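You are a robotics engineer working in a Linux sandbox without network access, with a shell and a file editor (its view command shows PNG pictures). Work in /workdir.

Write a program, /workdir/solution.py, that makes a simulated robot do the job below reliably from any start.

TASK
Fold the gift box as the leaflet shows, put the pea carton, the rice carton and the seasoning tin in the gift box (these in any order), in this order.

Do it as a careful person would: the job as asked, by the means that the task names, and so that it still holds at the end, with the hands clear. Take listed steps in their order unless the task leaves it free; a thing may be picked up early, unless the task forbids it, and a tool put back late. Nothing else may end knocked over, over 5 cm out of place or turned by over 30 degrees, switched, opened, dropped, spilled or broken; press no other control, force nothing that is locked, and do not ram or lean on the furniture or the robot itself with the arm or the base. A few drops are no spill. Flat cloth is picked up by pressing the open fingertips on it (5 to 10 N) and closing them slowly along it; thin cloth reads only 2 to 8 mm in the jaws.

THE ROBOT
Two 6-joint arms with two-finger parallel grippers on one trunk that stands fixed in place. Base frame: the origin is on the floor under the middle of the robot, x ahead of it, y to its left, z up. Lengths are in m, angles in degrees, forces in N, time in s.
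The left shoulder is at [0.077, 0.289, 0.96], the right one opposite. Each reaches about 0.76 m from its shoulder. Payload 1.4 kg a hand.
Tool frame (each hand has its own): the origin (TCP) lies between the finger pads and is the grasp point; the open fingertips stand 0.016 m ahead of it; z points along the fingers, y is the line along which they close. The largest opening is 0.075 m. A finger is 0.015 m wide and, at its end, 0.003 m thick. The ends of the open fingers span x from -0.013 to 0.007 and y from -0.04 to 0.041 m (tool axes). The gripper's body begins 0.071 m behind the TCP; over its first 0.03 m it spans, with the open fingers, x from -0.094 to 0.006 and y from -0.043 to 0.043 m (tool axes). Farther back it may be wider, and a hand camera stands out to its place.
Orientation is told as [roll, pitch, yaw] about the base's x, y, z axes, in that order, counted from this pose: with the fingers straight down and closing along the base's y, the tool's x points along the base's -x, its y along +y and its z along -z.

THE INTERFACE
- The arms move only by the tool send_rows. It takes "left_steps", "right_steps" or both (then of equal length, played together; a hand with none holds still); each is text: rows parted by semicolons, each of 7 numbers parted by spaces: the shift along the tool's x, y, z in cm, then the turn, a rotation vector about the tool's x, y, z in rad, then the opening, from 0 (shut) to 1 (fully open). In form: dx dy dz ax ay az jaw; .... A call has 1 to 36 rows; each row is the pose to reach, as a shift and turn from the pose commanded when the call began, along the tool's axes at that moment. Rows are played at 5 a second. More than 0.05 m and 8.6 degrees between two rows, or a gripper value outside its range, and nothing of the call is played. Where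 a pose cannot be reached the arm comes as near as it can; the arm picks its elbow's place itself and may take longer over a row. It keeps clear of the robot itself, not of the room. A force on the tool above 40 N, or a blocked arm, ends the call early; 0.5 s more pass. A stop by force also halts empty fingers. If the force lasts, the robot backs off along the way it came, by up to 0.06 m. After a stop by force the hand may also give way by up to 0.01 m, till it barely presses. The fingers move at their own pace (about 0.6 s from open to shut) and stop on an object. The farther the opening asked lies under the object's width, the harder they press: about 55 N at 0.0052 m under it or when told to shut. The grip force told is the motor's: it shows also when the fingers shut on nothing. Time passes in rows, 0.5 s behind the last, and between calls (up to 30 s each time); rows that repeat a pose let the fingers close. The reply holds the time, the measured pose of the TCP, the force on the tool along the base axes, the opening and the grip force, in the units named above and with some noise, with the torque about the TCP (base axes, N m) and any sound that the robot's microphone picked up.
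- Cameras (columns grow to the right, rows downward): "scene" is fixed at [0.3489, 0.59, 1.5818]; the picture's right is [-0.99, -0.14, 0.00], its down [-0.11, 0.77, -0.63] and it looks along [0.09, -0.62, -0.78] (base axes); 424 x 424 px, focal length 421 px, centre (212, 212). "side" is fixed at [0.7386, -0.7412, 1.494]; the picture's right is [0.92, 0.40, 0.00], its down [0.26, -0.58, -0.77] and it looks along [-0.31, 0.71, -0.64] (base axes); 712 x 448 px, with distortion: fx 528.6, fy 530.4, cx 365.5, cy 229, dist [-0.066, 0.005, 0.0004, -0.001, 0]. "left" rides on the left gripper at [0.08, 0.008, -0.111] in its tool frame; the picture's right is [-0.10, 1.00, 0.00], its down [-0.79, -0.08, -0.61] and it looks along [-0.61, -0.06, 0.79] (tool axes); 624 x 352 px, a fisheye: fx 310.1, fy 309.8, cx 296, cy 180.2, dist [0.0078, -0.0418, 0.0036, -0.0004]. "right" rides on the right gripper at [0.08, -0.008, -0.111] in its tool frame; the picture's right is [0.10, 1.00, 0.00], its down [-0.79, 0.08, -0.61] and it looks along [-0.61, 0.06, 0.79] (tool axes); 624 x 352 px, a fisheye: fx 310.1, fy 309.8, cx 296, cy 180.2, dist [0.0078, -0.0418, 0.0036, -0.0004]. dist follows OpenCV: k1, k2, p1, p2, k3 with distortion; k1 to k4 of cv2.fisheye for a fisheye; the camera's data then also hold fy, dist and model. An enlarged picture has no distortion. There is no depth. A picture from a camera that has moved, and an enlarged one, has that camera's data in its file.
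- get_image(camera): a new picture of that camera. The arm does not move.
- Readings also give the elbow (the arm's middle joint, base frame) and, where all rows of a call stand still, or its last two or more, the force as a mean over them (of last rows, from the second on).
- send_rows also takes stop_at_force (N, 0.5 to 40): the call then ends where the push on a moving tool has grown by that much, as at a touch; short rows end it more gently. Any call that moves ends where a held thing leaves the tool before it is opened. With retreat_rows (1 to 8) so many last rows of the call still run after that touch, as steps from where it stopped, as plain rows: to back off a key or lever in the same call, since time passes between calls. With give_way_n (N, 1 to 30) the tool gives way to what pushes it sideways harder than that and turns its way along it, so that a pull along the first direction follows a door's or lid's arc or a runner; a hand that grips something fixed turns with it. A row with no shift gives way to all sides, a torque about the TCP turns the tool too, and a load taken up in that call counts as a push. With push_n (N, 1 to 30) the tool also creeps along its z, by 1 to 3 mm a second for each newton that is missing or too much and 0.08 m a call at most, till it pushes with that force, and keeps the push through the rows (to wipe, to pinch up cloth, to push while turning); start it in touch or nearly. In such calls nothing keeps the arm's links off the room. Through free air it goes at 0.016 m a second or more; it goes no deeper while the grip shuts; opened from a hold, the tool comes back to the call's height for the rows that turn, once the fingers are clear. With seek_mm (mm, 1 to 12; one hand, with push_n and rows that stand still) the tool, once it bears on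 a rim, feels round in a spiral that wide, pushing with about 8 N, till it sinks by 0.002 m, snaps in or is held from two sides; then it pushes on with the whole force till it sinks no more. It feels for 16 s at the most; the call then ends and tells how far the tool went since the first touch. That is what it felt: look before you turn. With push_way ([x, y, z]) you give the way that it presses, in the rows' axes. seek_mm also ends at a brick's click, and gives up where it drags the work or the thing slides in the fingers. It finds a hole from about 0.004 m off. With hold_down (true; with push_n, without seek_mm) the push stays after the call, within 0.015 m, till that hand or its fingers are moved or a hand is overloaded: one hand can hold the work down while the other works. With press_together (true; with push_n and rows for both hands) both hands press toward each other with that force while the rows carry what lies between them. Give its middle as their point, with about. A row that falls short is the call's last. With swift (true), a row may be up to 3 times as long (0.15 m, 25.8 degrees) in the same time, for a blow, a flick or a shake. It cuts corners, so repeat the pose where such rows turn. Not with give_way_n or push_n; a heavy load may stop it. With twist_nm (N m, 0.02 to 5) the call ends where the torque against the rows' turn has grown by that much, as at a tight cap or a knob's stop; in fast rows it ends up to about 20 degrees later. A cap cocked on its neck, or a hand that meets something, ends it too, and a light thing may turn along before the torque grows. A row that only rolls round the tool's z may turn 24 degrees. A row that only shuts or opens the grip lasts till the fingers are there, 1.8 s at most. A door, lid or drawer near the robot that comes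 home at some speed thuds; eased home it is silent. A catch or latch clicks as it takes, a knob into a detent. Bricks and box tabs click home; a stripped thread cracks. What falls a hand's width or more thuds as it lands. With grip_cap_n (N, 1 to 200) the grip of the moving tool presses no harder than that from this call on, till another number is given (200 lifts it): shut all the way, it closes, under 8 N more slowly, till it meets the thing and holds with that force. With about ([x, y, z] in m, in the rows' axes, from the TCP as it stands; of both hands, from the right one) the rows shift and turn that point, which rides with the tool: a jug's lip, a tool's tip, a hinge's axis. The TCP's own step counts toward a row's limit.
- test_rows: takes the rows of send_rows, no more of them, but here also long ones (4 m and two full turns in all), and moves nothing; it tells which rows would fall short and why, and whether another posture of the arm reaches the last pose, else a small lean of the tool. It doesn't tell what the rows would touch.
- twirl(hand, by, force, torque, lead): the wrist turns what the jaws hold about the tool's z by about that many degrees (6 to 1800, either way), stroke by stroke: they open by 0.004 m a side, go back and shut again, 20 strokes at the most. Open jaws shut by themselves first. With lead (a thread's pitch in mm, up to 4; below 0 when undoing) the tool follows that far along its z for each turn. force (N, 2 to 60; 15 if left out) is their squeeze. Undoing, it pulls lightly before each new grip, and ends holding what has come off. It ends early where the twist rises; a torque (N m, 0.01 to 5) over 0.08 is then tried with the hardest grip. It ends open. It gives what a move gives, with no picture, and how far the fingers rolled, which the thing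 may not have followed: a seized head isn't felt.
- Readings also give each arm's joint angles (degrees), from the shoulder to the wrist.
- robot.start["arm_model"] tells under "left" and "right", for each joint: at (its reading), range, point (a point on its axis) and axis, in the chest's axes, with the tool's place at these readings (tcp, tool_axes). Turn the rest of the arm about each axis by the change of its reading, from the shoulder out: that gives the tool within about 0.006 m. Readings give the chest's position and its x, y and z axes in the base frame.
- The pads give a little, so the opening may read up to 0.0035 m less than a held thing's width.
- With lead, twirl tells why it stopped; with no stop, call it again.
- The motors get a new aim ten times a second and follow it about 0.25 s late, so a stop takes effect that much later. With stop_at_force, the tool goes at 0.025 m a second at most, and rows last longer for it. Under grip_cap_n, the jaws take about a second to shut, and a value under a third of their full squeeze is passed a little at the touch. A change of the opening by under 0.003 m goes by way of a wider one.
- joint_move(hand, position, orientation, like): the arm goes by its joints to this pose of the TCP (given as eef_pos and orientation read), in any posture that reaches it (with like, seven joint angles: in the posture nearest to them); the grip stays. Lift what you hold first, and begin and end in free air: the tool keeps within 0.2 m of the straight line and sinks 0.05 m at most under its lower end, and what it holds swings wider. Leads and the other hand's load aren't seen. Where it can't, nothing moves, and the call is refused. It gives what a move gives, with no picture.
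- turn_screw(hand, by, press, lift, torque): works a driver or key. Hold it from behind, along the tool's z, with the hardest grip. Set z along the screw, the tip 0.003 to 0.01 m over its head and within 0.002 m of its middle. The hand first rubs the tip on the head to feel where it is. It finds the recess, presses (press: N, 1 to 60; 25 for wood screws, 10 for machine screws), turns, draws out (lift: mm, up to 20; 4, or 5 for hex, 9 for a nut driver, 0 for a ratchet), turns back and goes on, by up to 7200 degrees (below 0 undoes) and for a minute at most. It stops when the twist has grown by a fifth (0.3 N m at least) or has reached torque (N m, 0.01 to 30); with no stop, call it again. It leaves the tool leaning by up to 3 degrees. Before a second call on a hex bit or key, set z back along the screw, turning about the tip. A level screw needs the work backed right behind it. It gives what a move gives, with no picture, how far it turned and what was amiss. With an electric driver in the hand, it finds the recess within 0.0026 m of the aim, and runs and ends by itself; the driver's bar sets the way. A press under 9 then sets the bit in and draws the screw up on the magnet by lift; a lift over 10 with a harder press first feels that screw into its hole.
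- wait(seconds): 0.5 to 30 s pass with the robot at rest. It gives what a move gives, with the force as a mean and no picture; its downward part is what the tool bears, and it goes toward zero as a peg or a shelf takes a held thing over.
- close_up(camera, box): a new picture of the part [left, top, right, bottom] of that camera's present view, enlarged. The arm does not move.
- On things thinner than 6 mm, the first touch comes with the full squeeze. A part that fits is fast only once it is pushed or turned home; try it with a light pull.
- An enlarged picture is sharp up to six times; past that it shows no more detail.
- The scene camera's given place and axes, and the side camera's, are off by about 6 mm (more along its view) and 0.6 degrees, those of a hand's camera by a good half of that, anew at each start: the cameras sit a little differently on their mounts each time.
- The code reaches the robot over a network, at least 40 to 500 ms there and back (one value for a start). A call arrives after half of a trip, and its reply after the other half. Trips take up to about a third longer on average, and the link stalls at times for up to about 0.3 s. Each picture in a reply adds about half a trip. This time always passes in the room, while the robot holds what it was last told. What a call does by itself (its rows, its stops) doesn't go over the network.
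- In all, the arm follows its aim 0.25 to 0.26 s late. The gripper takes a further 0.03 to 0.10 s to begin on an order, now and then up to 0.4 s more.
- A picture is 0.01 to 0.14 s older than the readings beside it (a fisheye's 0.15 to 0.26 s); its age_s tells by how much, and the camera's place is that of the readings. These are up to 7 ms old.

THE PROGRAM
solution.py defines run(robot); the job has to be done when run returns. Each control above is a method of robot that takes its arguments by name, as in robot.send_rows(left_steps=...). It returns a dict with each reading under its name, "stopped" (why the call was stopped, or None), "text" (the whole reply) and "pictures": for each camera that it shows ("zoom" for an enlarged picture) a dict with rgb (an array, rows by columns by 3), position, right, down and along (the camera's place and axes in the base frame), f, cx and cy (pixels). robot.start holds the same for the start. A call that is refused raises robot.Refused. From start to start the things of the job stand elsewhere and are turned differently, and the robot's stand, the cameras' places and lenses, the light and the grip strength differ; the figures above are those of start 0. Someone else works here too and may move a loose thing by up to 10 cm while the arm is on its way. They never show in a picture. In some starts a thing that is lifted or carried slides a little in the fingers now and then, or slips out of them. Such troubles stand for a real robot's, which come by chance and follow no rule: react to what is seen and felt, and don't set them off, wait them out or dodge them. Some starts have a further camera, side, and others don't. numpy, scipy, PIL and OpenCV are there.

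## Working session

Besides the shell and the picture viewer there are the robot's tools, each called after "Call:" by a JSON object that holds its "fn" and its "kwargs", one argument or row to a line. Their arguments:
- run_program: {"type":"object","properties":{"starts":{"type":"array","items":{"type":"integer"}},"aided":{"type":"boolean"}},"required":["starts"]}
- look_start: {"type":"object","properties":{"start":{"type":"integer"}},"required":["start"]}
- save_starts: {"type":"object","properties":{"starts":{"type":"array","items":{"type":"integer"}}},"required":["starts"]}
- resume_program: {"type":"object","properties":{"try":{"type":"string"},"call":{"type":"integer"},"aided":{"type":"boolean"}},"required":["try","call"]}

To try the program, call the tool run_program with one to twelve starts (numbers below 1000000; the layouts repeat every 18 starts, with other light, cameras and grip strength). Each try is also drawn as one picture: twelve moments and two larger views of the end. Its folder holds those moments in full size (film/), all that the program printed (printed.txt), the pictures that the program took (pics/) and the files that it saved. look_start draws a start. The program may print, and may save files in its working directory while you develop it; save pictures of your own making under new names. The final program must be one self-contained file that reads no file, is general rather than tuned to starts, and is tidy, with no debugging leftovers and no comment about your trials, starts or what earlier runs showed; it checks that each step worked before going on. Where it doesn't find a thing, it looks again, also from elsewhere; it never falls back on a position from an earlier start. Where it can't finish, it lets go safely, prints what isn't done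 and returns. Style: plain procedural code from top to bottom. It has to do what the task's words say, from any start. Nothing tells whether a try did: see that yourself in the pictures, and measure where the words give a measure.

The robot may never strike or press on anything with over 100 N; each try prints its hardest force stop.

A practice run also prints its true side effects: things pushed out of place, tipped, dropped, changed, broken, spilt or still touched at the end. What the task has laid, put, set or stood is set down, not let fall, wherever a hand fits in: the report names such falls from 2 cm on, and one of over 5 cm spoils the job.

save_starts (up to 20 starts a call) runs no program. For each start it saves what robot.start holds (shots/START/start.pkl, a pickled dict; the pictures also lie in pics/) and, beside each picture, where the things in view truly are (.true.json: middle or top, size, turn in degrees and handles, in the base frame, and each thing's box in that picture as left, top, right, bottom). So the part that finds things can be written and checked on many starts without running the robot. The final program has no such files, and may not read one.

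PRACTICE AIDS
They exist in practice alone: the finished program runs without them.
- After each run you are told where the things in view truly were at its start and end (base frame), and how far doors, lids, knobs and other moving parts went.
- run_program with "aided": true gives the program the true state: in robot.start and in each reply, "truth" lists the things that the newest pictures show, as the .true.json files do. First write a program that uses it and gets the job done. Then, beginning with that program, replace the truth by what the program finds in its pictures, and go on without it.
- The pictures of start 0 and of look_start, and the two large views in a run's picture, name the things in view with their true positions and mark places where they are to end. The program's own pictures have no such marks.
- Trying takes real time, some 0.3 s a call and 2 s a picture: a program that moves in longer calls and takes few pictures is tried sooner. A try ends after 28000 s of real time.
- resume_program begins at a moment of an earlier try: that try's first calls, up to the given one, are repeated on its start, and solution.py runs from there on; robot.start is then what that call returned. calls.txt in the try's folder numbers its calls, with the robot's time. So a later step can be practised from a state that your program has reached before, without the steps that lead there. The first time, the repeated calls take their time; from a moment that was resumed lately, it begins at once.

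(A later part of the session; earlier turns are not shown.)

```bash
cd /workdir && cat src/b_model.py
```

```text
# ---------------------------------------------------------------- the box and how it looks

HALF_WIDTH, HALF_LENGTH, WALL, CARD = 69, 113, 53, 3
EAR_HINGE = 110
SIDES = (1, -1)
CREASES = ([(kind, s) for kind in ('wall', 'end', 'top', 'inner') for s in SIDES]
           + [('ear', s, e) for s in SIDES for e in SIDES])


def rectangle(x0, x1, y0, y1):
    return [(x0, y0), (x1, y0), (x1, y1), (x0, y1)]


def panels(angles):
    """The frame (in the box frame) and the outline of every panel at these crease angles."""
    floor = shift(z=CARD / 2)
    parts = [(floor, rectangle(-HALF_WIDTH, HALF_WIDTH, -HALF_LENGTH, HALF_LENGTH))]
    for s in SIDES:
        wall = floor @ np.diag([s, 1, 1, 1]) @ shift(HALF_WIDTH) @ turn('y', -angles['wall', s])
        parts.append((wall, rectangle(0, WALL, -EAR_HINGE, EAR_HINGE)))
        for e in SIDES:
            ear = wall @ np.diag([1, e, 1, 1]) @ shift(y=EAR_HINGE) @ turn('x', angles['ear', s, e])
            parts.append((ear, [(4.5, 0), (51.6, 0), (49.6, 37), (37, 64), (5, 64)]))
        end = floor @ np.diag([1, s, 1, 1]) @ shift(y=HALF_LENGTH) @ turn('x', angles['end', s])
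        top = end @ shift(y=WALL) @ turn('x', angles['top', s])
        inner = top @ shift(y=7) @ turn('x', angles['inner', s])
        parts += [(end, rectangle(-HALF_WIDTH, HALF_WIDTH, 0, WALL)), (top, rectangle(-66, 66, 0, 7)),
                  (inner, [(-66, 0), (66, 0), (64, 51), (-64, 51)])]
    return [(T, np.array(outline, float)) for T, outline in parts]


def pixels(picture, points):
    """Where points, given in the camera's frame, show in its picture."""
    x, y, z = np.moveaxis(points, -1, 0)
    if picture.get('model') == 'fisheye':
        radius = np.hypot(x, y) + 1e-9
        theta = np.arctan2(radius, z)
        bent = theta * np.polyval([*picture['dist'][::-1], 1], theta ** 2)
        u, v = np.where(theta < 1.3, bent, 9) / radius * [x, y]
    else:
        u, v = [x, y] / np.maximum(z, 1e-3)
        if 'dist' in picture:
            k1, k2, p1, p2, k3 = picture['dist']
            r2 = np.minimum(u * u + v * v, 3)
            gain = np.polyval([k3, k2, k1, 1], r2)
            u, v = (u * gain + 2 * p1 * u * v + p2 * (r2 + 2 * u * u),
                    v * gain + 2 * p2 * u * v + p1 * (r2 + 2 * v * v))
    return np.stack([picture['cx'] + picture['f'] * u, picture['cy'] + picture.get('fy', picture['f']) * v], -1) - 0.5


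def colours(picture, uv):
    """Smoothed colours at pixel positions (a grid of them); nan outside the picture."""
    uv = np.clip(uv, -9, 9999).astype(np.float32)
    return cv2.remap(picture['smooth'], uv[..., 0], uv[..., 1], cv2.INTER_LINEAR, borderValue=(np.nan,) * 3)


def redness(rgb):
    """About 1 on the card and 0 or less on wood and on grey, in any light."""
    return np.log(rgb[..., 0] * rgb[..., 2] / rgb[..., 1] ** 2)


def prepare(picture, offset=np.zeros(3)):
    R = rotmat(rotvec(np.array([picture['right'], picture['down'], picture['along']]).T))
    smooth = cv2.GaussianBlur(picture['rgb'].astype(np.float32), (0, 0), 0.7) + 4
    red = smooth[redness(smooth) > 0.6]
    return dict(picture, pose=frame(R, 1000 * vec(*picture['position'])) @ shift(*offset), smooth=smooth,
                card=np.median(red, 0) if len(red) > 200 else vec(160, 60, 60))


def photograph(camera):
    reply = S.robot.get_image(camera=camera)
    dbg_reply(reply)
    return prepare(reply['pictures'][camera], S.mount.get(camera, np.zeros(3)))


def find_fingertip(picture, uv, side):
    """The pixel of the dark fingertip that is expected near uv; None without a light background."""
    u, v = np.round(uv).astype(int)
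    patch = cv2.resize(picture['smooth'][v - 18:v + 44, u - 30:u + 31, 0], None, fx=4, fy=4,
                       interpolation=cv2.INTER_CUBIC)
    row, column = 4 * 54, 4 * (30 + 10 * side)
    dark = np.median(patch[row - 8:row + 8, column - 8:column + 8])
    light = np.median(patch[:40, 60:180])
    labels = cv2.connectedComponents((patch < (dark + light) / 2).astype(np.uint8))[1]
    rows, columns = np.nonzero(labels == labels[row, column])
    if light < 1.4 * dark or rows.min() < 4:
        return None
    return vec(u - 30, v - 18) + (vec(columns[rows < rows.min() + 12].mean(), rows.min()) + 0.5) / 4 - 0.5


def calibrate_mount(hand):
    """Find how the hand's camera sits from where it sees its own open fingertips."""
    S.mount[hand] = np.zeros(3)
    picture = photograph(hand)
    tips = apply(inv(picture['pose']) @ measured(hand), [(6.2, 39.4 * side, 16) for side in SIDES])
    seen = [find_fingertip(picture, uv, side) for uv, side in zip(pixels(picture, tips), SIDES)]
    if any(uv is None for uv in seen):
        return False
    J = np.array([(pixels(picture, tips - e) - pixels(picture, tips)).ravel() for e in np.eye(3)]).T
    error = (np.array(seen) - pixels(picture, tips)).ravel()
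    offset = np.linalg.solve(J.T @ J + np.eye(3) / 30, J.T @ error)
    dbg('mount %s %s %s' % (hand, offset.round(1), (J @ offset - error).round(1)))
    if np.abs(J @ offset - error).max() > 2 or np.linalg.norm(offset) > 14:
        return False
    S.mount[hand] = offset
    return True


def on_panels(parts, index, local):
    T = np.array([part[0] for part in parts])[index]
    return np.einsum('nij,nj->ni', T[:, :3, :3], local) + T[:, :3, 3]


def hits_card(parts, eye, points):
    """Whether the rays from the eye through these points meet any panel."""
    hit = np.zeros(len(points), bool)
    for T, outline in parts:
        start = apply(inv(T), eye)
        ray = apply(inv(T), points) - start
        edge = np.roll(outline, -1, 0) - outline
        for z in (-CARD / 2, 0, CARD / 2):
            reach = (z - start[2]) / np.where(abs(ray[:, 2]) < 1e-9, 1e-9, ray[:, 2])
            spot = (start[:2] + reach[:, None] * ray[:, :2])[:, None] - outline
            hit |= (reach > 0) & (edge[:, 0] * spot[..., 1] >= edge[:, 1] * spot[..., 0]).all(1)
    return hit


def silhouette(picture, box, parts):
    """Points of the box's outline in a picture: panel, place on it, pixel, outward normal, weight."""
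    view = inv(picture['pose']) @ box
    eye = inv(view)[:3, 3]
    rows = []
    for i, (T, outline) in enumerate(parts):
        own = apply(inv(T), eye)
        for p, q in zip(outline, np.roll(outline, -1, 0)):
            count = max(1, int(np.linalg.norm(q - p) / 5))
            along = (q - p) / np.linalg.norm(q - p)
            out = vec(along[1], -along[0])
            face = -np.sign(own[2] * (out @ (own[:2] - p)))
            rows += [(i, *(p + (k + 0.5) / count * (q - p)), face * CARD / 2, *along, 0, *out, face, np.sign(own[2]))
                     for k in range(count)]
    rows = np.array(rows)
    index, local = rows[:, 0].astype(int), rows[:, 1:4]
    points = on_panels(parts, index, local)
    along, out = (on_panels(parts, index, local + rows[:, k:k + 3]) - points for k in (4, 7))
    across = np.cross(along, points - eye)
    across *= (np.sign((across * out).sum(1)) / (np.linalg.norm(across, axis=1) + 1e-9))[:, None]
    pixel = np.linalg.norm(points - eye, axis=1, keepdims=True) / picture['f']
    keep = ~hits_card(parts, eye, points + across * pixel) & ~hits_card(parts, eye, points + 4 * across * pixel)
    local[:, 2] = rows[:, 10] * CARD / 2        # the cut edges are brown: the red ends on the near face
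    points = on_panels(parts, index, local)
    uv = pixels(picture, apply(view, points))
    tangent = pixels(picture, apply(view, points + along)) - uv
    length = np.linalg.norm(tangent, axis=1) + 1e-9
    normal = tangent[:, ::-1] * [1, -1] / length[:, None]
    normal *= np.sign(((pixels(picture, apply(view, points + across)) - uv) * normal).sum(1))[:, None]
    keep &= (uv > 3).all(1) & (uv < vec(*picture['rgb'].shape[1::-1]) - 4).all(1)
    return index[keep], local[keep], uv[keep], normal[keep], np.minimum(1, 1.25 * length[keep])


def find_edges(picture, uv, normal, reach):
    """How far along each normal the card's red ends on something lighter; nan where it does not."""
    steps = np.arange(-reach - 4, reach + 4.1)
    rgb = colours(picture, uv[:, None] + steps[None, :, None] * normal[:, None])
    k = np.arange(3, len(steps) - 4)
    inside, outside = (rgb[:, k - 2] + rgb[:, k - 1]) / 2, (rgb[:, k + 2] + rgb[:, k + 3]) / 2
    before, after = ((rgb[:, k + d] - (inside + outside) / 2) @ [1, -2, 1] for d in (0, 1))
    edge = ((redness(inside) > 0.4) & (redness(inside) - redness(outside) > 0.45) & (redness(outside) < 0.3)
            & (outside[..., 1] > 1.15 * inside[..., 1]) & (before >= 0) & (after < 0))
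    at = np.where(edge, steps[k] + before / np.where(edge, before - after, 1), np.inf)
    nearest = at[np.arange(len(uv)), np.abs(at).argmin(1)]
    return np.where(np.isfinite(nearest), nearest, np.nan)


def fit_box(picture, box, angles, doubt, loose, pivot):
    """Fit the box's pose (doubt: x, y, z, roll, pitch, yaw) and its loose creases to a picture."""
    view = inv(picture['pose'])
    sigma = np.r_[doubt, list(loose.values())]
    x = np.zeros(len(sigma))

    def state(x):
        T = shift(*x[:3]) @ about(rotmat(np.r_[x[3:5], 0]), pivot) @ box @ turn('z', x[5])
        return T, {**angles, **{name: angles[name] + change for name, change in zip(loose, x[6:])}}

    for reach in (36, 30, 24, 18, 12, 8, 5, 3, 3):
        T, now = state(x)
        index, local, uv, normal, weight = silhouette(picture, T, panels(now))
        error = find_edges(picture, uv, normal, reach) if len(uv) else np.zeros(0)
        seen = ~np.isnan(error)
        if seen.sum() < 10:
            return None
        index, local, uv, normal, weight, error = (v[seen] for v in (index, local, uv, normal, weight, error))
        J = []
        for nudge in 0.01 * np.eye(len(x)):
            T, now = state(x + nudge)
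            moved = pixels(picture, apply(view @ T, on_panels(panels(now), index, local)))
            J.append(((moved - uv) * normal).sum(1) / 0.01)
        J, change, scale = np.transpose(J), np.zeros(len(x)), max(0.5, reach / 6)
        for width in scale * vec(3, 3, 1, 1, 1, 1):
            w = weight / (1 + ((error - J @ change) / width) ** 2) / (3 * scale) ** 2
            H = J.T @ (J * w[:, None]) + np.diag(sigma ** -2.0)
            change = np.linalg.solve(H, J.T @ (w * error) - x / sigma ** 2)
        x += change
    T, now = state(x)
    _, _, uv, normal, _ = silhouette(picture, T, panels(now))
    if len(uv) < 10:
        return None
    matched = np.abs(find_edges(picture, uv, normal, 3)) < 2
    inside, outside = card_evidence(picture, uv + normal * vec(-3, 4)[:, None, None])
    return SimpleNamespace(box=T, angles=now, change=x, doubt=np.sqrt(np.diag(inv(H))), matched=matched.sum(),
                           clashes=(~matched & ((inside < 0) | (outside > 0))).sum())


def card_evidence(picture, uv):
    """1 where pixels show the card, -1 where they show bare wood, else 0 (it may be hidden there)."""
    rgb = colours(picture, uv)
    wood = (redness(rgb) < 0.2) & (rgb[..., 0] > 0.6 * picture['card'][0]) & (rgb[..., 1] > 1.2 * picture['card'][1])
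    return (redness(rgb) > 0.55) * 1.0 - wood


def search_box(pictures):
    """The level pose in which the box, folded as it now is, best covers the red in these pictures."""
    cell, margin = 6, 45
    x, y = np.meshgrid(np.arange(-150, 950, cell), np.arange(-450, 900, cell), indexing='ij')
    points = np.vstack([apply(T, np.c_[0.7 * outline + 0.3 * outline.mean(0), np.zeros(len(outline))])
                        for T, outline in panels(S.angles)]
                       + [[(u, v, CARD) for u in (-60, 0, 60) for v in (-100, -50, 0, 50, 100)]]
                       + [on_panels(panels(S.angles), [i] * 5, np.c_[[46] * 5, np.linspace(-80, 80, 5), [0] * 5])
                          for i in (1, 7)])
    layer = np.round(points[:, 2] / 12).astype(int)
    maps = {k: sum(card_evidence(p, pixels(p, apply(inv(p['pose']), np.dstack([x, y, 0 * x + S.table + 12 * k]))))
                   for p in pictures) for k in set(layer)}
    maps = {k: cv2.GaussianBlur(m, (0, 0), 1.2) for k, m in maps.items()}
    best = (-np.inf, None)
    for direction in range(0, 360, 4):
        steps = np.round(points @ spin('z', direction - 90).T / cell).astype(int)[:, :2] + margin
        score = sum(maps[k][i:i + len(x) - 2 * margin, j:j + x.shape[1] - 2 * margin] for k, (i, j) in zip(layer, steps))
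        i, j = np.add(np.unravel_index(score.argmax(), score.shape), margin)
        if score.max() > best[0]:
            best = (score.max(), level_frame(x[i, j], y[i, j], direction))
    return best[1] if best[0] > 0.3 * len(points) else None


def look(hand, loose={}, doubt=12, picture=None):
    """Measure the box, and with it the hand's own tilt and height error. None if it is not as thought."""
    picture = picture or photograph(hand)
    tip = apply(measured(hand), TIP)
    start = about(S.tilt[hand].T, tip) @ shift(z=S.height_error[hand]) @ S.box
    fit = fit_box(picture, start, S.angles, [doubt, doubt, 5, 2, 2, doubt / 3], loose, tip)
    dbg_fit(picture, fit, loose)
    if fit is None or fit.matched < 30 or fit.clashes > 0.2 * fit.matched:
        return None
    S.tilt[hand] = rotmat(np.degrees(np.cross(fit.box[:3, 2], UP)))
    box = about(S.tilt[hand], tip) @ fit.box
    S.height_error[hand] = box[2, 3] - S.table
    S.box, S.angles = level_frame(*box[:2, 3], heading(box)), fit.angles
    return fit


def find_box(hand, loose={}):
    """Look for the box afresh, with the fixed cameras too."""
    picture = photograph(hand)
    box = search_box([picture] + [photograph(camera) for camera in S.fixed_cameras])
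    if box is None:
        return None
    if all(abs(S.angles[kind, 1] - S.angles[kind, -1]) < 15 for kind in ('wall', 'end', 'inner')):
        box = level_frame(*box[:2, 3], heading(S.box) + wrap(heading(box) - heading(S.box), 180))
    S.box = box
    return look(hand, loose, 20, picture)


def begin(robot):
    S.robot, S.reply = robot, robot.start
    if 'left_eef_pos' not in S.reply: wait(0.5)  # dbg
    S.model = robot.start['arm_model']
    S.chest = 1000 * vec(*S.reply['chest position'])
    S.aim = {hand: measured(hand) for hand in HANDS}
    S.jaw = dict.fromkeys(HANDS, OPEN)
    S.tilt = dict.fromkeys(HANDS, np.eye(3))
    S.height_error = dict.fromkeys(HANDS, 0.0)
    S.mount = {}
    S.angles = dict.fromkeys(CREASES, 0.0)
    S.table = 740.0
    S.box = level_frame(400, 200, 90)
    S.fixed_cameras = [name for name in ('scene', 'side') if name in robot.start['pictures']]
    S.fixed_cameras = ['scene']  # dbg
    dbg_reply(robot.start)
```

```bash
cd /workdir && cat src/c_drag.py src/d_walls.py src/e_ends.py src/x1.py src/z_dbg.py
```

```text
# ---------------------------------------------------------------- sliding the flat blank

def between(start, goal, share):
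    return level_frame(*(start[:2, 3] + share * (goal[:2, 3] - start[:2, 3])),
                       heading(start) + share * wrap(heading(goal) - heading(start)))


def drag(hand, goal, load=20):
    """Press both fingertips on the flat card where an ear meets its wall, and slide the box to a pose."""
    start = S.box
    grasps = [(vec(95 * s, 128 * e, CARD), axes(closing)) for s in SIDES for e in SIDES for closing in (90, -90)]
    spot, R = max(grasps, key=lambda grasp: room(hand, *[between(start, goal, share) @ frame(grasp[1], grasp[0] + TIP)
                                                        for share in (0, 0.5, 1)]))
    travel(hand, pose(hand, spot + UP * 100, R))
    look(hand)
    spread(hand)
    T = land(hand, spot, R, load)
    spot, R = apply(T, TIP), T[:3, :3]
    start = S.box
    count = int(max(np.linalg.norm(goal - start) / 12, abs(wrap(heading(goal) - heading(start))) / 4)) + 1
    for first in range(0, count, 8):
        S.height_error[hand] += apply(in_box(hand), TIP)[2] - CARD
        path = []
        for k in range(first + 1, min(first + 8, count) + 1):
            before = apply(S.box, spot)
            S.box = between(start, goal, k / count)
            ahead = spot - apply(inv(S.box), before)
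            path.append(pose(hand, spot, R, TIP, load * (0.25 * ahead / np.linalg.norm(ahead) - UP)))
        move(hand, *path)
        dbg('drag', hand)
    relax(hand)
    rise(hand, 90)


# ---------------------------------------------------------------- the long walls

def pinch(hand, edge, closing, side, tilt=42, cap=16, load=25):
    """Crease a flat panel: one finger pins the card behind its hinge, the other draws its edge up."""
    R = axes(closing, -2.3 * side)
    outward = side * axes(closing)[:, 1]
    point = edge + outward * (6 - OPEN / 2) + UP * CARD / 2
    spread(hand)
    if land(hand, point, R, load, finger(-side, 0.25 * OPEN)) is None:
        return
    width = grip(hand, cap)
    dbg('pinch', hand)
    if width > 50:
        T, pin = in_box(hand), finger(-side, width)
        move(hand, *[pose(hand, apply(T, pin), rotmat(np.cross(outward, UP) * lean) @ T[:3, :3], pin,
                          -3 * outward - load * UP) for lean in np.arange(6, tilt + 1, 6)], rate=8.5)
        dbg('   tilt', hand)
    spread(hand)
    move(hand, measured(hand), shift(z=40) @ measured(hand) @ shift(z=-30), step=15)


def wall_axes(s, lean):
    """Jaws across a long wall, the hand leaning this far toward the middle of the box."""
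    return axes(180, -s * lean)


def along_wall():
    """The place along the walls where the left arm works most freely."""
    return np.clip(335 - S.box[0, 3], -50, 70)


def look_at_wall(hand, s, doubt):
    travel(hand, pose(hand, vec(s * 60, along_wall(), 95), wall_axes(s, 0)))
    loose = {('wall', s): doubt, ('wall', -s): 2}
    if not look(hand, loose) and not find_box(hand, loose):
        dbg('LOST')
    return S.angles['wall', s]


def fold_wall(hand, s, peak=138):
    """Take a partly raised wall between the jaws and bend it over, past upright."""
    angle = S.angles['wall', s]
    lean = max(angle - 90, -45)
    R, hinge = wall_axes(s, lean), vec(s * HALF_WIDTH, along_wall(), CARD / 2)
    edge = hinge + WALL * vec(s * cos(angle), 0, sin(angle))
    depth = np.clip((edge[2] - 5) / cos(lean), 0, 30)
    at = TIP + vec(0, -s * 7, -depth)
    travel(hand, pose(hand, edge, R, at + UP * 60))
    arrive(hand, pose(hand, edge, R, at + UP * (depth + 10)), jaw=30)
    move(hand, pose(hand, edge, R, at), step=8)
    dbg('astride', hand)
    at = TIP + UP * (WALL - depth)
    move(hand, pose(hand, hinge, R, at), jaw=0, step=5, rest=3)
    dbg('gripped', hand)
    leans = np.linspace(lean, peak - 90, int((peak - 90 - lean) / 6) + 2)
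    move(hand, *[pose(hand, hinge, wall_axes(s, a), at, -UP * 3) for a in leans], rest=1)
    dbg('over %d' % peak, hand)
    move(hand, *[pose(hand, hinge, wall_axes(s, a), at) for a in np.linspace(peak - 90, sprung(peak) - 85, 10)])
    spread(hand, 40)
    move(hand, measured(hand) @ shift(z=-60))
    S.angles['wall', s] = sprung(peak)


def sprung(peak):
    """The angle to which a crease springs back from the farthest that it was bent."""
    return 0.57 * (peak - 12)


def flatten_wall(hand, s, peak, load=22):
    """With one finger pinning the floor, lay the wall nearly flat on it with the other, to set the crease."""
    inside = min(57, OPEN - 6 - WALL * cos(S.angles['wall', s]))
    spread(hand)
    T = land(hand, vec(s * (HALF_WIDTH - inside + OPEN / 2), along_wall(), CARD / 2), wall_axes(s, -2.3), load,
             finger(s, 0.8 * OPEN))
    if T is None:
        return
    pin, poses, widths = apply(T, finger(s, OPEN)), [], []
    path = [(OPEN - 2, 5), (OPEN - 6, 13)] + [(inside + 25 * cos(a) + 1.5 * sin(a), 25 * sin(a) - 1.5 * cos(a) - 1.5)
                                             for a in np.linspace(75, peak, 9)]
    for across, height in path:
        widths.append(np.hypot(across, height))
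        R = spin('y', -s * (np.degrees(np.arctan2(height, across)) + 2.3)) @ T[:3, :3]
        poses.append(pose(hand, pin, R, finger(s, widths[-1]), -UP * load))
    move(hand, *poses, jaw=np.round(np.array(widths) / 3.2) * 3.2, rate=8, rest=2, grip_cap_n=25)
    dbg('flat %d' % peak, hand)
    move(hand, measured(hand), shift(s * 0, 0, 70) @ measured(hand), step=12)
    S.angles['wall', s] = sprung(peak)


def raise_wall(hand, s):
    angle, peak = look_at_wall(hand, s, 3), 166
    for _ in range(8):
        if angle > 84:
            return
        if angle < 17:
            pinch(hand, vec(s * (HALF_WIDTH + WALL * cos(angle)), along_wall(), 0), 180, -s)
            S.angles['wall', s] += 15
        elif angle < 62:
            fold_wall(hand, s)
        else:
            flatten_wall(hand, s, peak)
            peak += 5
        angle = look_at_wall(hand, s, 12)


# ---------------------------------------------------------------- the ends

def swap_ends():
    """Count the box's sides and ends from the other end."""
    S.box = S.box @ turn('z', 180)
    S.angles = {(name[0], *(-side for side in name[1:])): angle for name, angle in S.angles.items()}


def take_wall(hand, s, along, R, height=28):
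    point = vec(s * (HALF_WIDTH + height / np.tan(np.radians(S.angles['wall', s]))), along, height)
    travel(hand, pose(hand, point, R, TIP + UP * 70))
    move(hand, pose(hand, point, R, TIP + UP * 30), jaw=50)
    arrive(hand, pose(hand, point, R), step=12)
    width = grip(hand)
    dbg('take', hand)
    return 1 < width < 6


def let_go(hand, width=30):
    relax(hand)
    spread(hand, width)
    move(hand, S.aim[hand] @ shift(z=-70))


def carry(*goals):
    """Slide the box through these poses by one long wall."""
    take_wall('left', 1, 0, axes(180))
    held = inv(S.box) @ S.aim['left']
    move('left', *[between(start, goal, share) @ held for start, goal in zip([S.box, *goals], goals)
                   for share in np.linspace(0, 1, int(abs(wrap(heading(goal) - heading(start))) / 7) + 2)[1:]], step=18)
    S.box = goals[-1]
    dbg('carried', 'left')
    let_go('left')


def hold():
    travel('left', pose('left', vec(0, 200, 150), axes(90)))
    travel('right', frame(spin('z', heading(S.box)) @ DOWN, apply(S.box, (60, -210, 150))))
    spread('right')
    if 'right' not in S.mount: calibrate_mount('right')
    look('right', {('wall', 1): 3, ('wall', -1): 3}, 15) or find_box('right')
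    take_wall('right', 1, -70, axes(180, 0, -35))
    press('right', TIP, 8)
    dbg('held', 'right')


def look_at_end(loose):
    travel('left', pose('left', vec(0, 140, 110), axes(90)))
    loose = {('wall', 1): 3, ('wall', -1): 3, **loose}
    if not look('left', loose, 15) and not find_box('left', loose):
        dbg('LOST')


def fold_ear(s, peak=160):
    hand, closing, lever, height = 'left', 90 - 90 * s, 42, 31
    angle = S.angles['ear', s, 1]
    hinge, at = vec(s * HALF_WIDTH, EAR_HINGE, height), TIP - vec(s * lever, 0, 0)
    R = lambda a: axes(closing + s * a)
    leaning = hinge + vec(s * height / np.tan(np.radians(S.angles['wall', s])), 0, 0)
    travel(hand, pose(hand, leaning + UP * 60, R(angle), at))
    move(hand, pose(hand, leaning + UP * 30, R(angle), at), jaw=45)
    arrive(hand, pose(hand, leaning, R(angle), at), step=12)
    grip(hand)
    dbg('ear', hand)
    move(hand, *[pose(hand, hinge, R(a), at) for a in np.linspace(angle, peak, int((peak - angle) / 6.5) + 2)], rest=1)
    dbg('ear over', hand, 'right')
    move(hand, *[pose(hand, hinge, R(a), at) for a in np.linspace(peak, 90, 12)])
    spread(hand, 25)
    rise(hand, 70)
    S.angles['ear', s, 1] = sprung(peak)


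def flap_tip():
    return apply(panels(S.angles)[6][0], (0, 51, 0))


def lift_flap():
    for _ in range(4):
        tip = flap_tip()
        if tip[2] > 16:
            return
        pinch('left', vec(0, tip[1], 0), 90, 1)
        S.angles['top', 1] += 12
        S.angles['inner', 1] += 8
        look_at_end({('top', 1): 10, ('inner', 1): 6})


def roll_end():
    hand, tip = 'left', flap_tip()
    lead = lambda y, z, lean, width: pose(hand, vec(0, y, z), axes(90, -lean), finger(-1, width))
    spread(hand, 0)
    travel(hand, lead(tip[1] + 20, 60, 25, 0))
    arrive(hand, lead(tip[1] + 16, 6, 25, 0), step=15)
    dbg('behind', hand)
    arc = [(HALF_LENGTH + r * cos(a), r * sin(a), 25, 0) for a, r in ((4, 108), (15, 103), (30, 96), (45, 91), (60, 88), (75, 86), (95, 85))]
    for part in (arc[:3], arc[3:], [(88, 78, 25, 0)], [(80, 66, 20, 60)], [(77, 52, 15, 60)], [(80, 38, 8, 48)], [(88, 27, 0, 36)]):
        move(hand, *[lead(*p) for p in part], jaw=[p[3] for p in part], step=8)
        dbg('roll %s' % (np.array(part[-1]),), hand); dbg_snap('roll', 'side', apply(S.box, (0, 110, 50)), 130)
    move(hand, lead(109.5, 20, 0, 0), jaw=0, step=8, rest=4)
    dbg('squeezed', hand); dbg_snap('roll', 'side', apply(S.box, (0, 110, 50)), 130)
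    for lean in (8, -8, 0):
        move(hand, pose(hand, vec(0, 109.5, 3), axes(90, lean), TIP + UP * 17, -UP * 5), rate=3)
        dbg('wiggle', hand)
    let_go(hand, 50)
    dbg('rolled', hand); dbg_snap('roll', 'side', apply(S.box, (0, 110, 50)), 130)


def run(robot):
    begin(robot); dbg_true_box(90)
    travel('right', frame(DOWN, (250, -350, 980)))
    h = 'left'
    travel(h, pose(h, (0, 0, 150), axes(90))); calibrate_mount(h); look(h)
    for k in range(3):
        drag(h, level_frame(310, 350, -10))
        travel(h, frame(DOWN, (280, 300, 950))); find_box(h); dbg('turned %s %.0f' % (S.box[:2, 3], heading(S.box)), h)
        if abs(heading(S.box)) < 25: break
    for s in SIDES:
        raise_wall(h, s)
    carry(level_frame(330, 280, 80), level_frame(340, 225, 80))
    dbg_save()
    hold()
    for s in SIDES:
        look_at_end({})
        fold_ear(s)
    look_at_end({})
    lift_flap()
    dbg_save()
    roll_end()


import re, pickle
np.set_printoptions(precision=1, suppress=True, linewidth=200)
LOG = open('log.txt', 'w'); LOG2 = open('moves.txt', 'w'); LAST = {}; TR = {}; SEEN = set(); CNT = [0]
def dbg_reply(r):
    if r.get('truth'):
        SEEN.clear()
        for t in r['truth']: TR[t['name']] = t; SEEN.add(t['name'])
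    if 'left_eef_pos' in r and r is not S.robot.start:
        CNT[0] += 1
        for h in HANDS:
            if not hasattr(S, 'aim'): break
            if h in LAST and np.abs(LAST[h] - np.r_[measured(h)[:3, 3], opening(h)]).max() < 0.6: continue
            LAST[h] = np.r_[measured(h)[:3, 3], opening(h)]
            D = S.aim[h][:3, 3] - measured(h)[:3, 3]
            print('%5.1f %s at %s rpy %s aim-at %s rot %s F %s M %s o%.1f g%.0f q %s' % (r['time_s'], h[0], measured(h)[:3, 3], vec(*r[h + '_orientation']), D, rotvec(S.aim[h][:3, :3] @ measured(h)[:3, :3].T), vec(*r[h + '_contact_force']), r[h + '_wrist_torque'], opening(h), r[h + '_finger_force'], vec(*r[h + '_joint angles'])[JOINTS].round()), file=LOG2, flush=True)
        ex = [l[:130] for l in r['text'].split('\n') if not re.match(r'(left|right|chest|time|stops)[_ ]', l) and 'as much as was asked' not in l and l.strip()]
        for l in r['text'].split('\n'):
            if 'as much as was asked' in l: print('      ', l[:200], file=LOG2)
        if ex: print('   !!', ex, file=LOG, flush=True)
def true_angles():
    if 'gift box' not in TR or not hasattr(S, 'box'): return {}
    b = TR['gift box']; flip = 1 if abs(wrap(b['yaw'] - heading(S.box))) < 90 else -1
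    out = {}
    for n, t in TR.items():
        if 'now' not in t or not n.startswith('gift box '): continue
        w = n.split()[2:]; e = flip * (1 if 'right' in w else -1); s = flip * (1 if 'front' in w else -1)
        k = ('ear', s, e) if 'ear' in w else ('end', e) if 'outer' in w else ('top', e) if 'top' in w else ('inner', e) if 'inner' in w else ('wall', s)
        out[k] = (t['now'], n in SEEN)
    return out
def nm(k): return k[0][0].replace('e', 'E' if k[0] == 'end' else 'e') + ''.join('+' if v > 0 else '-' for v in k[1:])
def dbg(tag, *hands):
    s = '%4.0f %s' % (S.reply['time_s'], tag)
    for h in hands:
        T = in_box(h); y = T[:3, 1]
        s += ' | %s tip %s lean %.1f F %s o%.1f g%.0f' % (h[0], apply(T, TIP), np.degrees(np.arcsin(y[2])), (S.box[:3, :3].T @ S.reply[h + '_contact_force']).round(), opening(h), S.reply[h + '_finger_force'])
    if hands and 'gift box' in TR:
        b = TR['gift box']; s += ' | box %s h%.0f t%s ' % ([round(v * 1000) for v in b['centre']], wrap(b['yaw'] - heading(S.box), 180) + heading(S.box), b['tilt'])
        s += ' '.join('%s%s%.0f' % (nm(k), '=' if seen else '?', v) for k, (v, seen) in sorted(true_angles().items()) if abs(v) > 1.5)
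    print(s, file=LOG, flush=True)
NF = [0]
def dbg_fit(pic, fit, loose):
    NF[0] += 1; t = true_angles()
    pickle.dump(dict(pic={k: v for k, v in pic.items() if k != 'smooth'}, S={k: v for k, v in vars(S).items() if k != 'robot' and k != 'reply'}, reply={k: v for k, v in S.reply.items() if k != 'pictures'}, loose=loose, truth=t, fit=fit), open('fit%03d.pkl' % NF[0], 'wb'))
    if fit is None: return dbg('fit%d none' % NF[0])
    dbg('fit%d %d/%d d%s sd%s ' % (NF[0], fit.matched, fit.clashes, fit.change[:6], fit.doubt[:3]) + ' '.join('%s %.0f~%.0f(%s)' % (nm(k), fit.angles[k], d, '%.0f' % t[k][0] if k in t else '') for k, d in zip(loose, fit.doubt[6:])))
def dbg_snap(name, cam, P=None, r=200):
    if P is None: p = S.robot.get_image(camera=cam); dbg_reply(p); p = p['pictures'][cam]
    else:
        if cam not in S.__dict__.setdefault('dbgcam', {}): S.dbgcam[cam] = {k: v for k, v in prepare(S.robot.get_image(camera=cam)['pictures'][cam]).items() if k != 'smooth'}
        pic = S.dbgcam[cam]; Q = apply(inv(pic['pose']), P); uv = pixels(pic, Q); w = pic['f'] * r / Q[2]; H, W = pic['rgb'].shape[:2]
        p = S.robot.close_up(camera=cam, box=[int(max(0, uv[0] - w)), int(max(0, uv[1] - w)), int(min(W, uv[0] + w)), int(min(H, uv[1] + w))]); dbg_reply(p); p = p['pictures']['zoom']
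    NF[0] += 1; cv2.imwrite('s%03d_%s.png' % (NF[0], name), p['rgb'][:, :, ::-1])
def dbg_true_box(want):
    b = TR['gift box']; S.box = level_frame(b['centre'][0] * 1000, b['centre'][1] * 1000, wrap(b['yaw'] - want, 180) + want)
def dbg_save():
    NF[0] += 1; dbg('SAVE state%03d' % NF[0])
    pickle.dump({k: v for k, v in vars(S).items() if k not in ('robot', 'reply', 'dbgcam')}, open('state%03d.pkl' % NF[0], 'wb'))
def dbg_load(blob):
    import base64; vars(S).update(pickle.loads(base64.b64decode(blob)))
```

```bash
cd /workdir && ls runs | tail -5; cat runs/027_start14/log.txt | cut -c1-260; cat runs/027_start14/calls.txt | head -20; cat runs/027_start14/calls.txt | wc -l
```

```text
023_start14
024_start14
025_start14
026_start14
027_start14
   2 mount left [-2.2 -4.   4.7] [-0.1  0.6  0.1 -0.7]
   2 fit1 159/0 d[-2.5 -6.9  0.6 -2.9 -0.8  1. ] sd[1.4 1.9 0.4] 
   4 fit2 108/0 d[ 4.9  3.7  1.   0.3 -0.5 -0.7] sd[1.7 1.5 1.6] 
  11 land2 | l tip [ 93.5 129.7  -3.5] lean 0.5 F [-1. -0. 19.] o74.8 g0 | box [410, 142, 742] h86 t0 
  14 drag | l tip [ 78.8 125.2   1.7] lean -0.0 F [-2.  5. 19.] o75.1 g0 | box [383, 186, 742] h68 t0 
  16 drag | l tip [ 75.3 125.8   1.6] lean -0.2 F [-0.  7. 20.] o74.5 g0 | box [345, 242, 742] h43 t0 
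  18 drag | l tip [ 93.  119.    2.9] lean -2.2 F [ 1.  8. 18.] o74.2 g0 | box [276, 270, 742] h29 t0 
  19 drag | l tip [ 94.8 121.3   3.8] lean -1.3 F [ 1. 10. 21.] o74.2 g0 | box [268, 274, 742] h28 t0 
  24 fit3 144/0 d[ 0.   9.9  5.5 -0.3 -0.8  1.6] sd[2.1 3.8 1. ] 
  24 turned [270.2 273.6] 30 | l tip [-16.7  22.2 194.9] lean 2.7 F [-0. -1. -1.] o75.1 g0 | box [268, 274, 741] h28 t0 
  26 fit4 97/2 d[-1.9 -3.1  1.   0.2  0.3 -1. ] sd[1.7 2.4 1.6] 
  33 land2 | l tip [ 94.5 126.9  -1. ] lean -0.2 F [-0.  1. 18.] o74.8 g0 | box [268, 274, 742] h28 t0 
  36 drag | l tip [ 75.2 116.    1.2] lean -1.7 F [-3.  4. 17.] o75.1 g0 | box [273, 305, 742] h16 t0 
  37 drag | l tip [ 74.6 116.1   3. ] lean -1.7 F [-3.  6. 19.] o75.1 g0 | box [275, 321, 741] h10 t0 
  42 fit5 138/0 d[-0.7  6.8  5.3  0.3 -0.4  2.8] sd[3.  2.6 0.7] 
  42 turned [275.5 318.5] 11 | l tip [ 18.5   3.1 194.5] lean 2.7 F [ 1.  2. -0.] o75.1 g0 | box [275, 322, 742] h10 t0 
  44 fit6 114/2 d[ 1.2 -0.7  1.  -0.2  0.1 -0.3] sd[1.7 1.3 1.2] w+ -0~2(-0) w- -0~2(0)
  50 land2 | l tip [90.  58.3 -1.6] lean 2.3 F [-2.  0. 25.] o74.8 g0 | box [275, 322, 741] h10 t0 
  56 pinch | l tip [89.3 58.5  1.4] lean 2.4 F [ 1.  2. 24.] o67.0 g14 | box [276, 319, 741] h10 t0 
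  58    tilt | l tip [71.8 61.5 23.8] lean -36.0 F [ 2. -0. 28.] o58.9 g7 | box [275, 320, 741] h10 t0 w+=49
  63 fit7 115/10 d[-0.   1.2  3.5  0.2  0.3  0.1] sd[1.8 1.4 1.1] w+ 17~3(20) w- 0~2(0)
  68 astride | l tip [103.   56.6  10.1] lean 45.0 F [ 2.  1. -1.] o30.2 g0 | box [275, 321, 741] h10 t0 w+=20
  70 gripped | l tip [90.1 56.8 29.6] lean 46.6 F [ 1.  0. -0.] o2.0 g52 | box [275, 330, 746] h9 t3 w+=40
  74 over 138 | l tip [38.  68.  30.9] lean -47.2 F [-2. -0.  6.] o2.0 g52 | box [279, 316, 741] h9 t0 e+-=-3 e++=-3 w+=138
  81 fit8 110/2 d[ 0.8 -3.8  0.5 -0.3 -0.3 -0.1] sd[1.6 1.5 1.5] w+ 72~1(71) w- 0~1(1)
  88 land2 | l tip [55.2 57.  -1.8] lean 2.1 F [-2.  1. 22.] o74.8 g0 | box [276, 319, 741] h10 t0 w+=71
   !! ['stopped in row 12 (left hand): the force on the tool passed its limit at 40 N (the readings are from after the stop); the commande']
  91 flat 166 | l tip [42.1 57.5 18. ] lean -24.7 F [ 0. -0.  1.] o28.7 g0 | box [270, 335, 742] h13 t0 w+=95
  94 fit9 83/0 d[-14.3  25.2   2.2   1.6   0.8   5.4] sd[3.3 4.3 2.7] w+ 78~4(73) w- -0~2(1)
 101 land2 | l tip [52.1 70.3 -1.2] lean 0.6 F [-1. -0. 22.] o74.5 g0 | box [264, 350, 741] h15 t0 w+=73
 104 flat 171 | l tip [38.6 71.6  7.4] lean -11.5 F [ 1. -0. 20.] o33.1 g6 | box [265, 350, 741] h15 t0 w+=115
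 108 fit10 94/3 d[-7.5 17.7  1.2  0.5 -0.2  3.3] sd[2.  2.4 2.7] w+ 78~2(74) w- -1~1(1)
 116 land2 | l tip [51.8 70.9 -0.1] lean 0.4 F [-1. -0. 21.] o74.5 g0 | box [256, 365, 741] h18 t0 w+=74
 119 flat 176 | l tip [42.4 72.3  6.2] lean -8.9 F [ 1.  1. 20.] o33.1 g8 | box [256, 365, 741] h18 t0 w+=102
 122 fit11 92/9 d[-6.5 12.9  2.2  0.2 -0.3  3. ] sd[2.  2.5 2.7] w+ 79~2(75) w- -1~1(1)
 130 land2 | l tip [51.6 68.7 -0.7] lean 0.4 F [-2.  1. 20.] o74.5 g0 | box [249, 376, 741] h22 t0 w+=75
 133 flat 181 | l tip [42.7 70.2  4.5] lean -4.5 F [ 2. -0. 21.] o33.6 g10 | box [249, 377, 741] h22 t0 w+=96
 137 fit12 100/3 d[-4.9 13.   0.7  0.1  0.3  2.8] sd[1.8 1.8 2.2] w+ 77~1(76) w- -1~1(1)
 144 land2 | l tip [53.  70.1  0.9] lean 0.4 F [-3.  0. 20.] o74.5 g0 | box [242, 386, 741] h24 t0 w+=75
 148 flat 186 | l tip [45.7 71.1  2.7] lean -1.3 F [ 1.  1. 21.] o33.9 g10 | box [242, 386, 741] h24 t0 w+=92
 151 fit13 102/4 d[-4.8  9.2 -1.2  0.1  0.1  2.8] sd[1.8 1.9 2.4] w+ 78~1(76) w- -2~1(1)
 158 land2 | l tip [52.  69.1  2.7] lean 0.3 F [-3.  0. 22.] o74.5 g0 | box [237, 395, 741] h27 t0 w+=76
 161 flat 191 | l tip [45.4 70.7  1.3] lean 2.1 F [ 0. -1. 21.] o33.6 g8 | box [237, 396, 741] h27 t0 w+=88
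 165 fit14 98/3 d[-4.8  9.  -0.  -0.1 -0.1  3.4] sd[1.9 2.2 2.6] w+ 78~2(76) w- -2~1(1)
 166 fit15 102/0 d[-2.1  8.9  5.2  0.9 -0.8  0.3] sd[1.4 1.6 1.2] w- -2~2(1) w+ 78~1(76)
 174 land2 | l tip [-91.3  70.2  -2.3] lean -2.0 F [ 1.  1. 24.] o74.5 g0 | box [232, 405, 741] h31 t0 w+=76
 180 pinch | l tip [-92.3  70.2   1.4] lean -2.0 F [-2.  0. 24.] o71.9 g14 | box [232, 405, 741] h31 t0 w+=76
 183    tilt | l tip [-69.   66.1  12. ] lean 35.1 F [-1.  0. 20.] o45.5 g0 | box [234, 402, 741] h31 t0 w-=23 w+=76
 187 fit16 88/3 d[ 3.5 -1.6  2.7 -0.3 -0.5 -0.2] sd[2.  2.4 1.5] w- 18~3(23) w+ 77~2(76)
 192 astride | l tip [-104.7   69.9   12.8] lean -44.8 F [-3. -0.  2.] o30.2 g0 | box [234, 402, 741] h31 t0 w-=23 w+=76
 195 gripped | l tip [-88.6  68.5  28. ] lean -46.5 F [-1.  1. -0.] o2.0 g52 | box [241, 392, 745] h32 t3 w-=39 w+=76
 199 over 138 | l tip [-35.5  60.1  17.2] lean 44.5 F [ 0. -0.  0.] o2.0 g52 | box [234, 391, 742] h29 t1 w-=134 w+=76
 205 fit17 97/1 d[-1.  -7.2  1.4  0.2  0.2  0.5] sd[1.4 1.9 1.6] w- 70~2(69) w+ 76~1(76)
 212 land2 | l tip [-58.   69.4  -2.2] lean -1.9 F [-2.  1. 19.] o75.1 g0 | box [236, 395, 741] h31 t0 w-=69 w+=76
 216 flat 166 | l tip [-44.4  66.    5.6] lean 16.6 F [-1.  0. 15.] o29.3 g3 | box [235, 395, 741] h31 t0 w-=134 w+=76
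 219 fit18 89/3 d[  3.7 -23.5   3.9  -0.8  -0.7  -5.5] sd[2.4 2.1 2.9] w- 77~2(74) w+ 76~2(75)
 227 land2 | l tip [-51.   69.7  -2.8] lean -1.4 F [ 0. -0. 20.] o74.5 g0 | box [243, 371, 741] h25 t0 w-=74 w+=75
 230 flat 171 | l tip [-42.2  67.3   5.2] lean 12.1 F [ 1.  1. 19.] o32.5 g4 | box [243, 371, 741] h25 t0 w-=134 w+=75
 233 fit19 93/3 d[  8.2 -20.1   2.4   0.1   0.1  -3. ] sd[1.8 2.1 1.8] w- 76~2(76) w+ 76~1(75)
 241 land2 | l tip [-52.7  70.1  -0.9] lean -1.8 F [-0.  1. 22.] o74.8 g0 | box [247, 353, 741] h22 t0 w-=76 w+=75
 244 flat 176 | l tip [-49.4  67.6   4.9] lean 9.4 F [ 0.  2. 21.] o33.1 g7 | box [247, 353, 741] h22 t0 w-=115 w+=75
 248 fit20 98/3 d[  1.8 -15.    1.9  -0.6   0.1  -3.4] sd[1.7 1.9 1.8] w- 77~2(77) w+ 75~1(75)
 255 land2 | l tip [-51.8  70.3  -0.4] lean -1.6 F [ 1.  1. 21.] o75.1 g0 | box [249, 339, 741] h19 t0 w-=77 w+=75
 258 flat 181 | l tip [-50.9  68.6   4.2] lean 5.9 F [-1.  1. 22.] o34.2 g10 | box [249, 338, 741] h19 t0 w-=104 w+=75
 262 fit21 93/3 d[  0.6 -12.8   2.2  -0.1   0.   -2.5] sd[1.7 2.  1.9] w- 77~2(78) w+ 75~1(75)
 269 land2 | l tip [-51.8  70.1  -0.8] lean -1.7 F [ 1.  0. 21.] o75.1 g0 | box [250, 328, 741] h16 t0 w-=78 w+=75
 272 flat 186 | l tip [-51.4  69.7   3.1] lean 2.2 F [ 0.  2. 23.] o34.2 g9 | box [251, 327, 741] h17 t0 w-=95 w+=75
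 276 fit22 81/7 d[-8.2 -1.7  9.7 -1.2  0.4 -3.1] sd[3.7 1.8 1.8] w- 99~12(78) w+ 75~2(75)
 282 take | l tip [75.2 -1.3 27.9] lean 0.4 F [-0.  0.  0.] o2.0 g52 | box [250, 329, 742] h14 t0 w-=77 w+=89
 285 carried | l tip [73.6 -5.4 32.3] lean 1.0 F [-3.  1.  3.] o2.0 g52 | box [344, 231, 745] h79 t2 E-=2 w-=77 w+=90
 288 SAVE state023
 291 mount right [-7.1 -3.  28.5] [-1.4  4.2  1.1 -4.1]
 291 fit24 109/45 d[11.5 -0.1  1.9 -2.   1.  -2. ] sd[2.2 0.6 2.4] w+ 75~1(76) w- 99~2(77)
 291 fit25 107/45 d[ 3.  -8.9  1.8 -1.9  0.9  2. ] sd[1.2 0.5 2.3] 
 298 take | r tip [ 75.9 -67.2  28.9] lean 0.2 F [ 0.  0. -1.] o2.0 g51 | box [352, 231, 742] h78 t0 w-=77 w+=91
 301 held | r tip [ 76.4 -69.5  27.2] lean 0.1 F [1. 1. 8.] o2.0 g51 | box [352, 231, 742] h78 t0 w-=77 w+=91
 302 fit26 139/18 d[-0.8 -0.3 -7.8  0.4  0.4  2.4] sd[2.  1.3 1.7] w+ 81~1(91) w- 99~3(77)
 308 ear | l tip [ 74.3 151.1  29.7] lean -0.1 F [-0.  0.  0.] o2.3 g52 | box [351, 231, 742] h78 t0 w-?77 w+=90
 314 ear over | l tip [46.9 72.4 30.5] lean 0.6 F [0. 2. 1.] o2.3 g53 | r tip [ 73.  -71.9  26.9] lean 0.1 F [1. 0. 8.] o2.3 g52 | box [346, 229, 742] h81 t0 e++=149 w-=77 w+=90
 321 fit27 133/13 d[-6.6 -3.5  4.4  0.5 -1.8  0.6] sd[1.9 1.6 2. ] w+ 85~1(90) w- 99~3(77)
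 327 ear | l tip [-62.2 151.   30.3] lean -0.4 F [0. 1. 0.] o2.0 g52 | box [348, 230, 742] h79 t0 e++=79 w-=88 w+=90
 333 ear over | l tip [-56.   72.7  29.6] lean -0.8 F [ 0.  4. -1.] o2.0 g52 | r tip [ 76.  -68.2  26.5] lean 0.2 F [-0. -3.  9.] o2.3 g52 | box [344, 229, 743] h81 t1 e-+=161 e++=79 w-=88 w+=91
 339 fit28 160/2 d[ 3.7  1.3 -2.8 -0.6  0.5  0.4] sd[1.5 1.4 1.7] w+ 88~1(90) w- 98~3(78)
 347 land2 | l tip [ -1.  193.4  -4.4] lean -1.8 F [ 1. -1. 23.] o74.8 g0 | box [349, 230, 741] h79 t0 e-+=85 e++=79 w-?78 w+=90
 354 pinch | l tip [ -1.  193.1   1.5] lean -1.7 F [ 2.  2. 24.] o72.8 g14 | box [349, 230, 741] h79 t0 e-+=85 e++=79 w-?78 w+=90
 357    tilt | l tip [ -2.  161.   10.3] lean 32.0 F [-7.  2. 29.] o21.2 g0 | box [349, 230, 742] h79 t0 e-+=98 e++=102 i+=5 w-?78 w+=90
 362 fit29 140/23 d[-4.  -0.9  8.4 -0.1 -2.  -2.3] sd[1.5 0.9 1.9] w+ 85~1(89) w- 98~3(78) t+ 1~5(1) i+ 4~5(5)
 369 land2 | l tip [ -1.  193.6  -5.5] lean -0.5 F [ 1. -1. 23.] o74.8 g0 | box [352, 230, 741] h77 t0 e-+=85 e++=79 w-?78 w+=90
 375 pinch | l tip [ -1.  195.9   1.5] lean -0.3 F [ 2.  1. 24.] o69.6 g12 | box [352, 230, 741] h77 t0 e-+=85 e++=79 w-?78 w+=90
 377    tilt | l tip [ -5.7 167.6   8.6] lean 33.5 F [-9.  4. 30.] o32.5 g0 | box [352, 230, 742] h77 t0 e-+=108 e++=107 i+=4 t+=2 w-?78 w+=90
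 382 fit30 133/12 d[ 2.1 -0.1  5.3 -0.5  0.8  0. ] sd[1.8 0.8 1.2] w+ 83~1(90) w- 98~3(78) t+ 12~6(2) i+ 12~5(4)
 382 SAVE state031
 387 behind | l tip [ -0.1 236.6   6.1] lean -24.8 F [-2. -2. -0.] o0.0 g38 | box [353, 230, 741] h77 t0 e-+=85 e++=79 i+=4 t+=2 w-?78 w+=90
 390 roll [196.1  48.   25.    0. ] | l tip [  1.1 215.9  44. ] lean -21.9 F [-0.  4. -0.] o0.0 g38 | box [353, 230, 741] h77 t0 e-+=85 e++=79 E+=10 i+=20 t+=14 w-?78 w+=90
 394 roll [105.6  84.7  25.    0. ] | l tip [ -0.9 106.7  83. ] lean -25.0 F [1. 1. 2.] o0.0 g38 | box [352, 230, 742] h77 t0 e-+=85 e++=79 i+=6 t+=22 w-=72 w+=89
 395 roll [88 78 25  0] | l tip [-1.1 89.6 77.1] lean -25.0 F [2. 2. 0.] o0.0 g38 | box [352, 230, 741] h77 t0 e-+=85 e++=79 i+=6 t+=22 w-=72 w+=90
 397 roll [80 66 20 60] | l tip [  1.1 107.7  58.1] lean -20.0 F [-0.  1.  0.] o60.3 g0 | box [352, 230, 741] h77 t0 e-+=84 e++=79 i+=6 t+=22 w-=72 w+=90
 398 roll [77 52 15 60] | l tip [ -0.4 106.4  43. ] lean -15.4 F [ 3.  2. -1.] o60.3 g0 | box [352, 230, 742] h77 t0 e-+=84 e++=79 i+=6 t+=22 w-=72 w+=90
 399 roll [80 38  8 48] | l tip [ -0.3 104.4  32.4] lean -8.4 F [ 0.  1. -0.] o48.1 g0 | box [352, 230, 741] h77 t0 e-+=84 e++=79 i+=6 t+=22 w-=72 w+=90
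 401 roll [88 27  0 36] | l tip [ -1.2 106.3  25.3] lean -0.5 F [-1. -1. -0.] o36.2 g0 | box [352, 230, 742] h77 t0 e-+=84 e++=79 i+=6 t+=22 w-=72 w+=90
 403 squeezed | l tip [  0.5 110.7  24.6] lean 0.2 F [0. 1. 3.] o2.0 g52 | box [352, 230, 741] h77 t0 e-+=92 e++=79 i+=6 t+=22 w-=72 w+=90
 404 wiggle | l tip [  0.1 101.5  22.6] lean 5.1 F [ 4.  3. 10.] o2.9 g52 | box [352, 230, 741] h77 t0 e-+=99 e++=79 i+=6 t+=22 w-=73 w+=90
 406 wiggle | l tip [  0.  120.8  21.7] lean -4.1 F [-0. -2.  4.] o2.6 g53 | box [352, 230, 741] h77 t0 e-+=83 e++=79 i+=6 t+=22 w-=74 w+=90
 407 wiggle | l tip [  1.1 112.4  22.3] lean 0.2 F [ 1. -1.  6.] o2.0 g52 | box [352, 230, 741] h77 t0 e-+=90 e++=79 i+=6 t+=22 w-=74 w+=90
 411 rolled | l tip [ -7.6 113.   88.6] lean 0.1 F [ 0. -0. -1.] o50.2 g0 | box [352, 230, 742] h77 t0 e-+=85 e++=79 i+=7 t+=22 w-=74 w+=90
1 1.2 s joint_move
2 2.2 s joint_move
3 2.3 s get_image
4 2.6 s get_image
5 4.1 s joint_move
6 4.2 s get_image
7 5.9 s send_rows
8 6.8 s send_rows
9 10.1 s send_rows
10 11.1 s send_rows
11 13.6 s send_rows
12 15.9 s send_rows
13 18.1 s send_rows
14 19.0 s send_rows
15 21.6 s send_rows
16 23.1 s send_rows
17 24.5 s joint_move
18 24.6 s get_image
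19 24.9 s get_image
20 26.4 s joint_move
272
```

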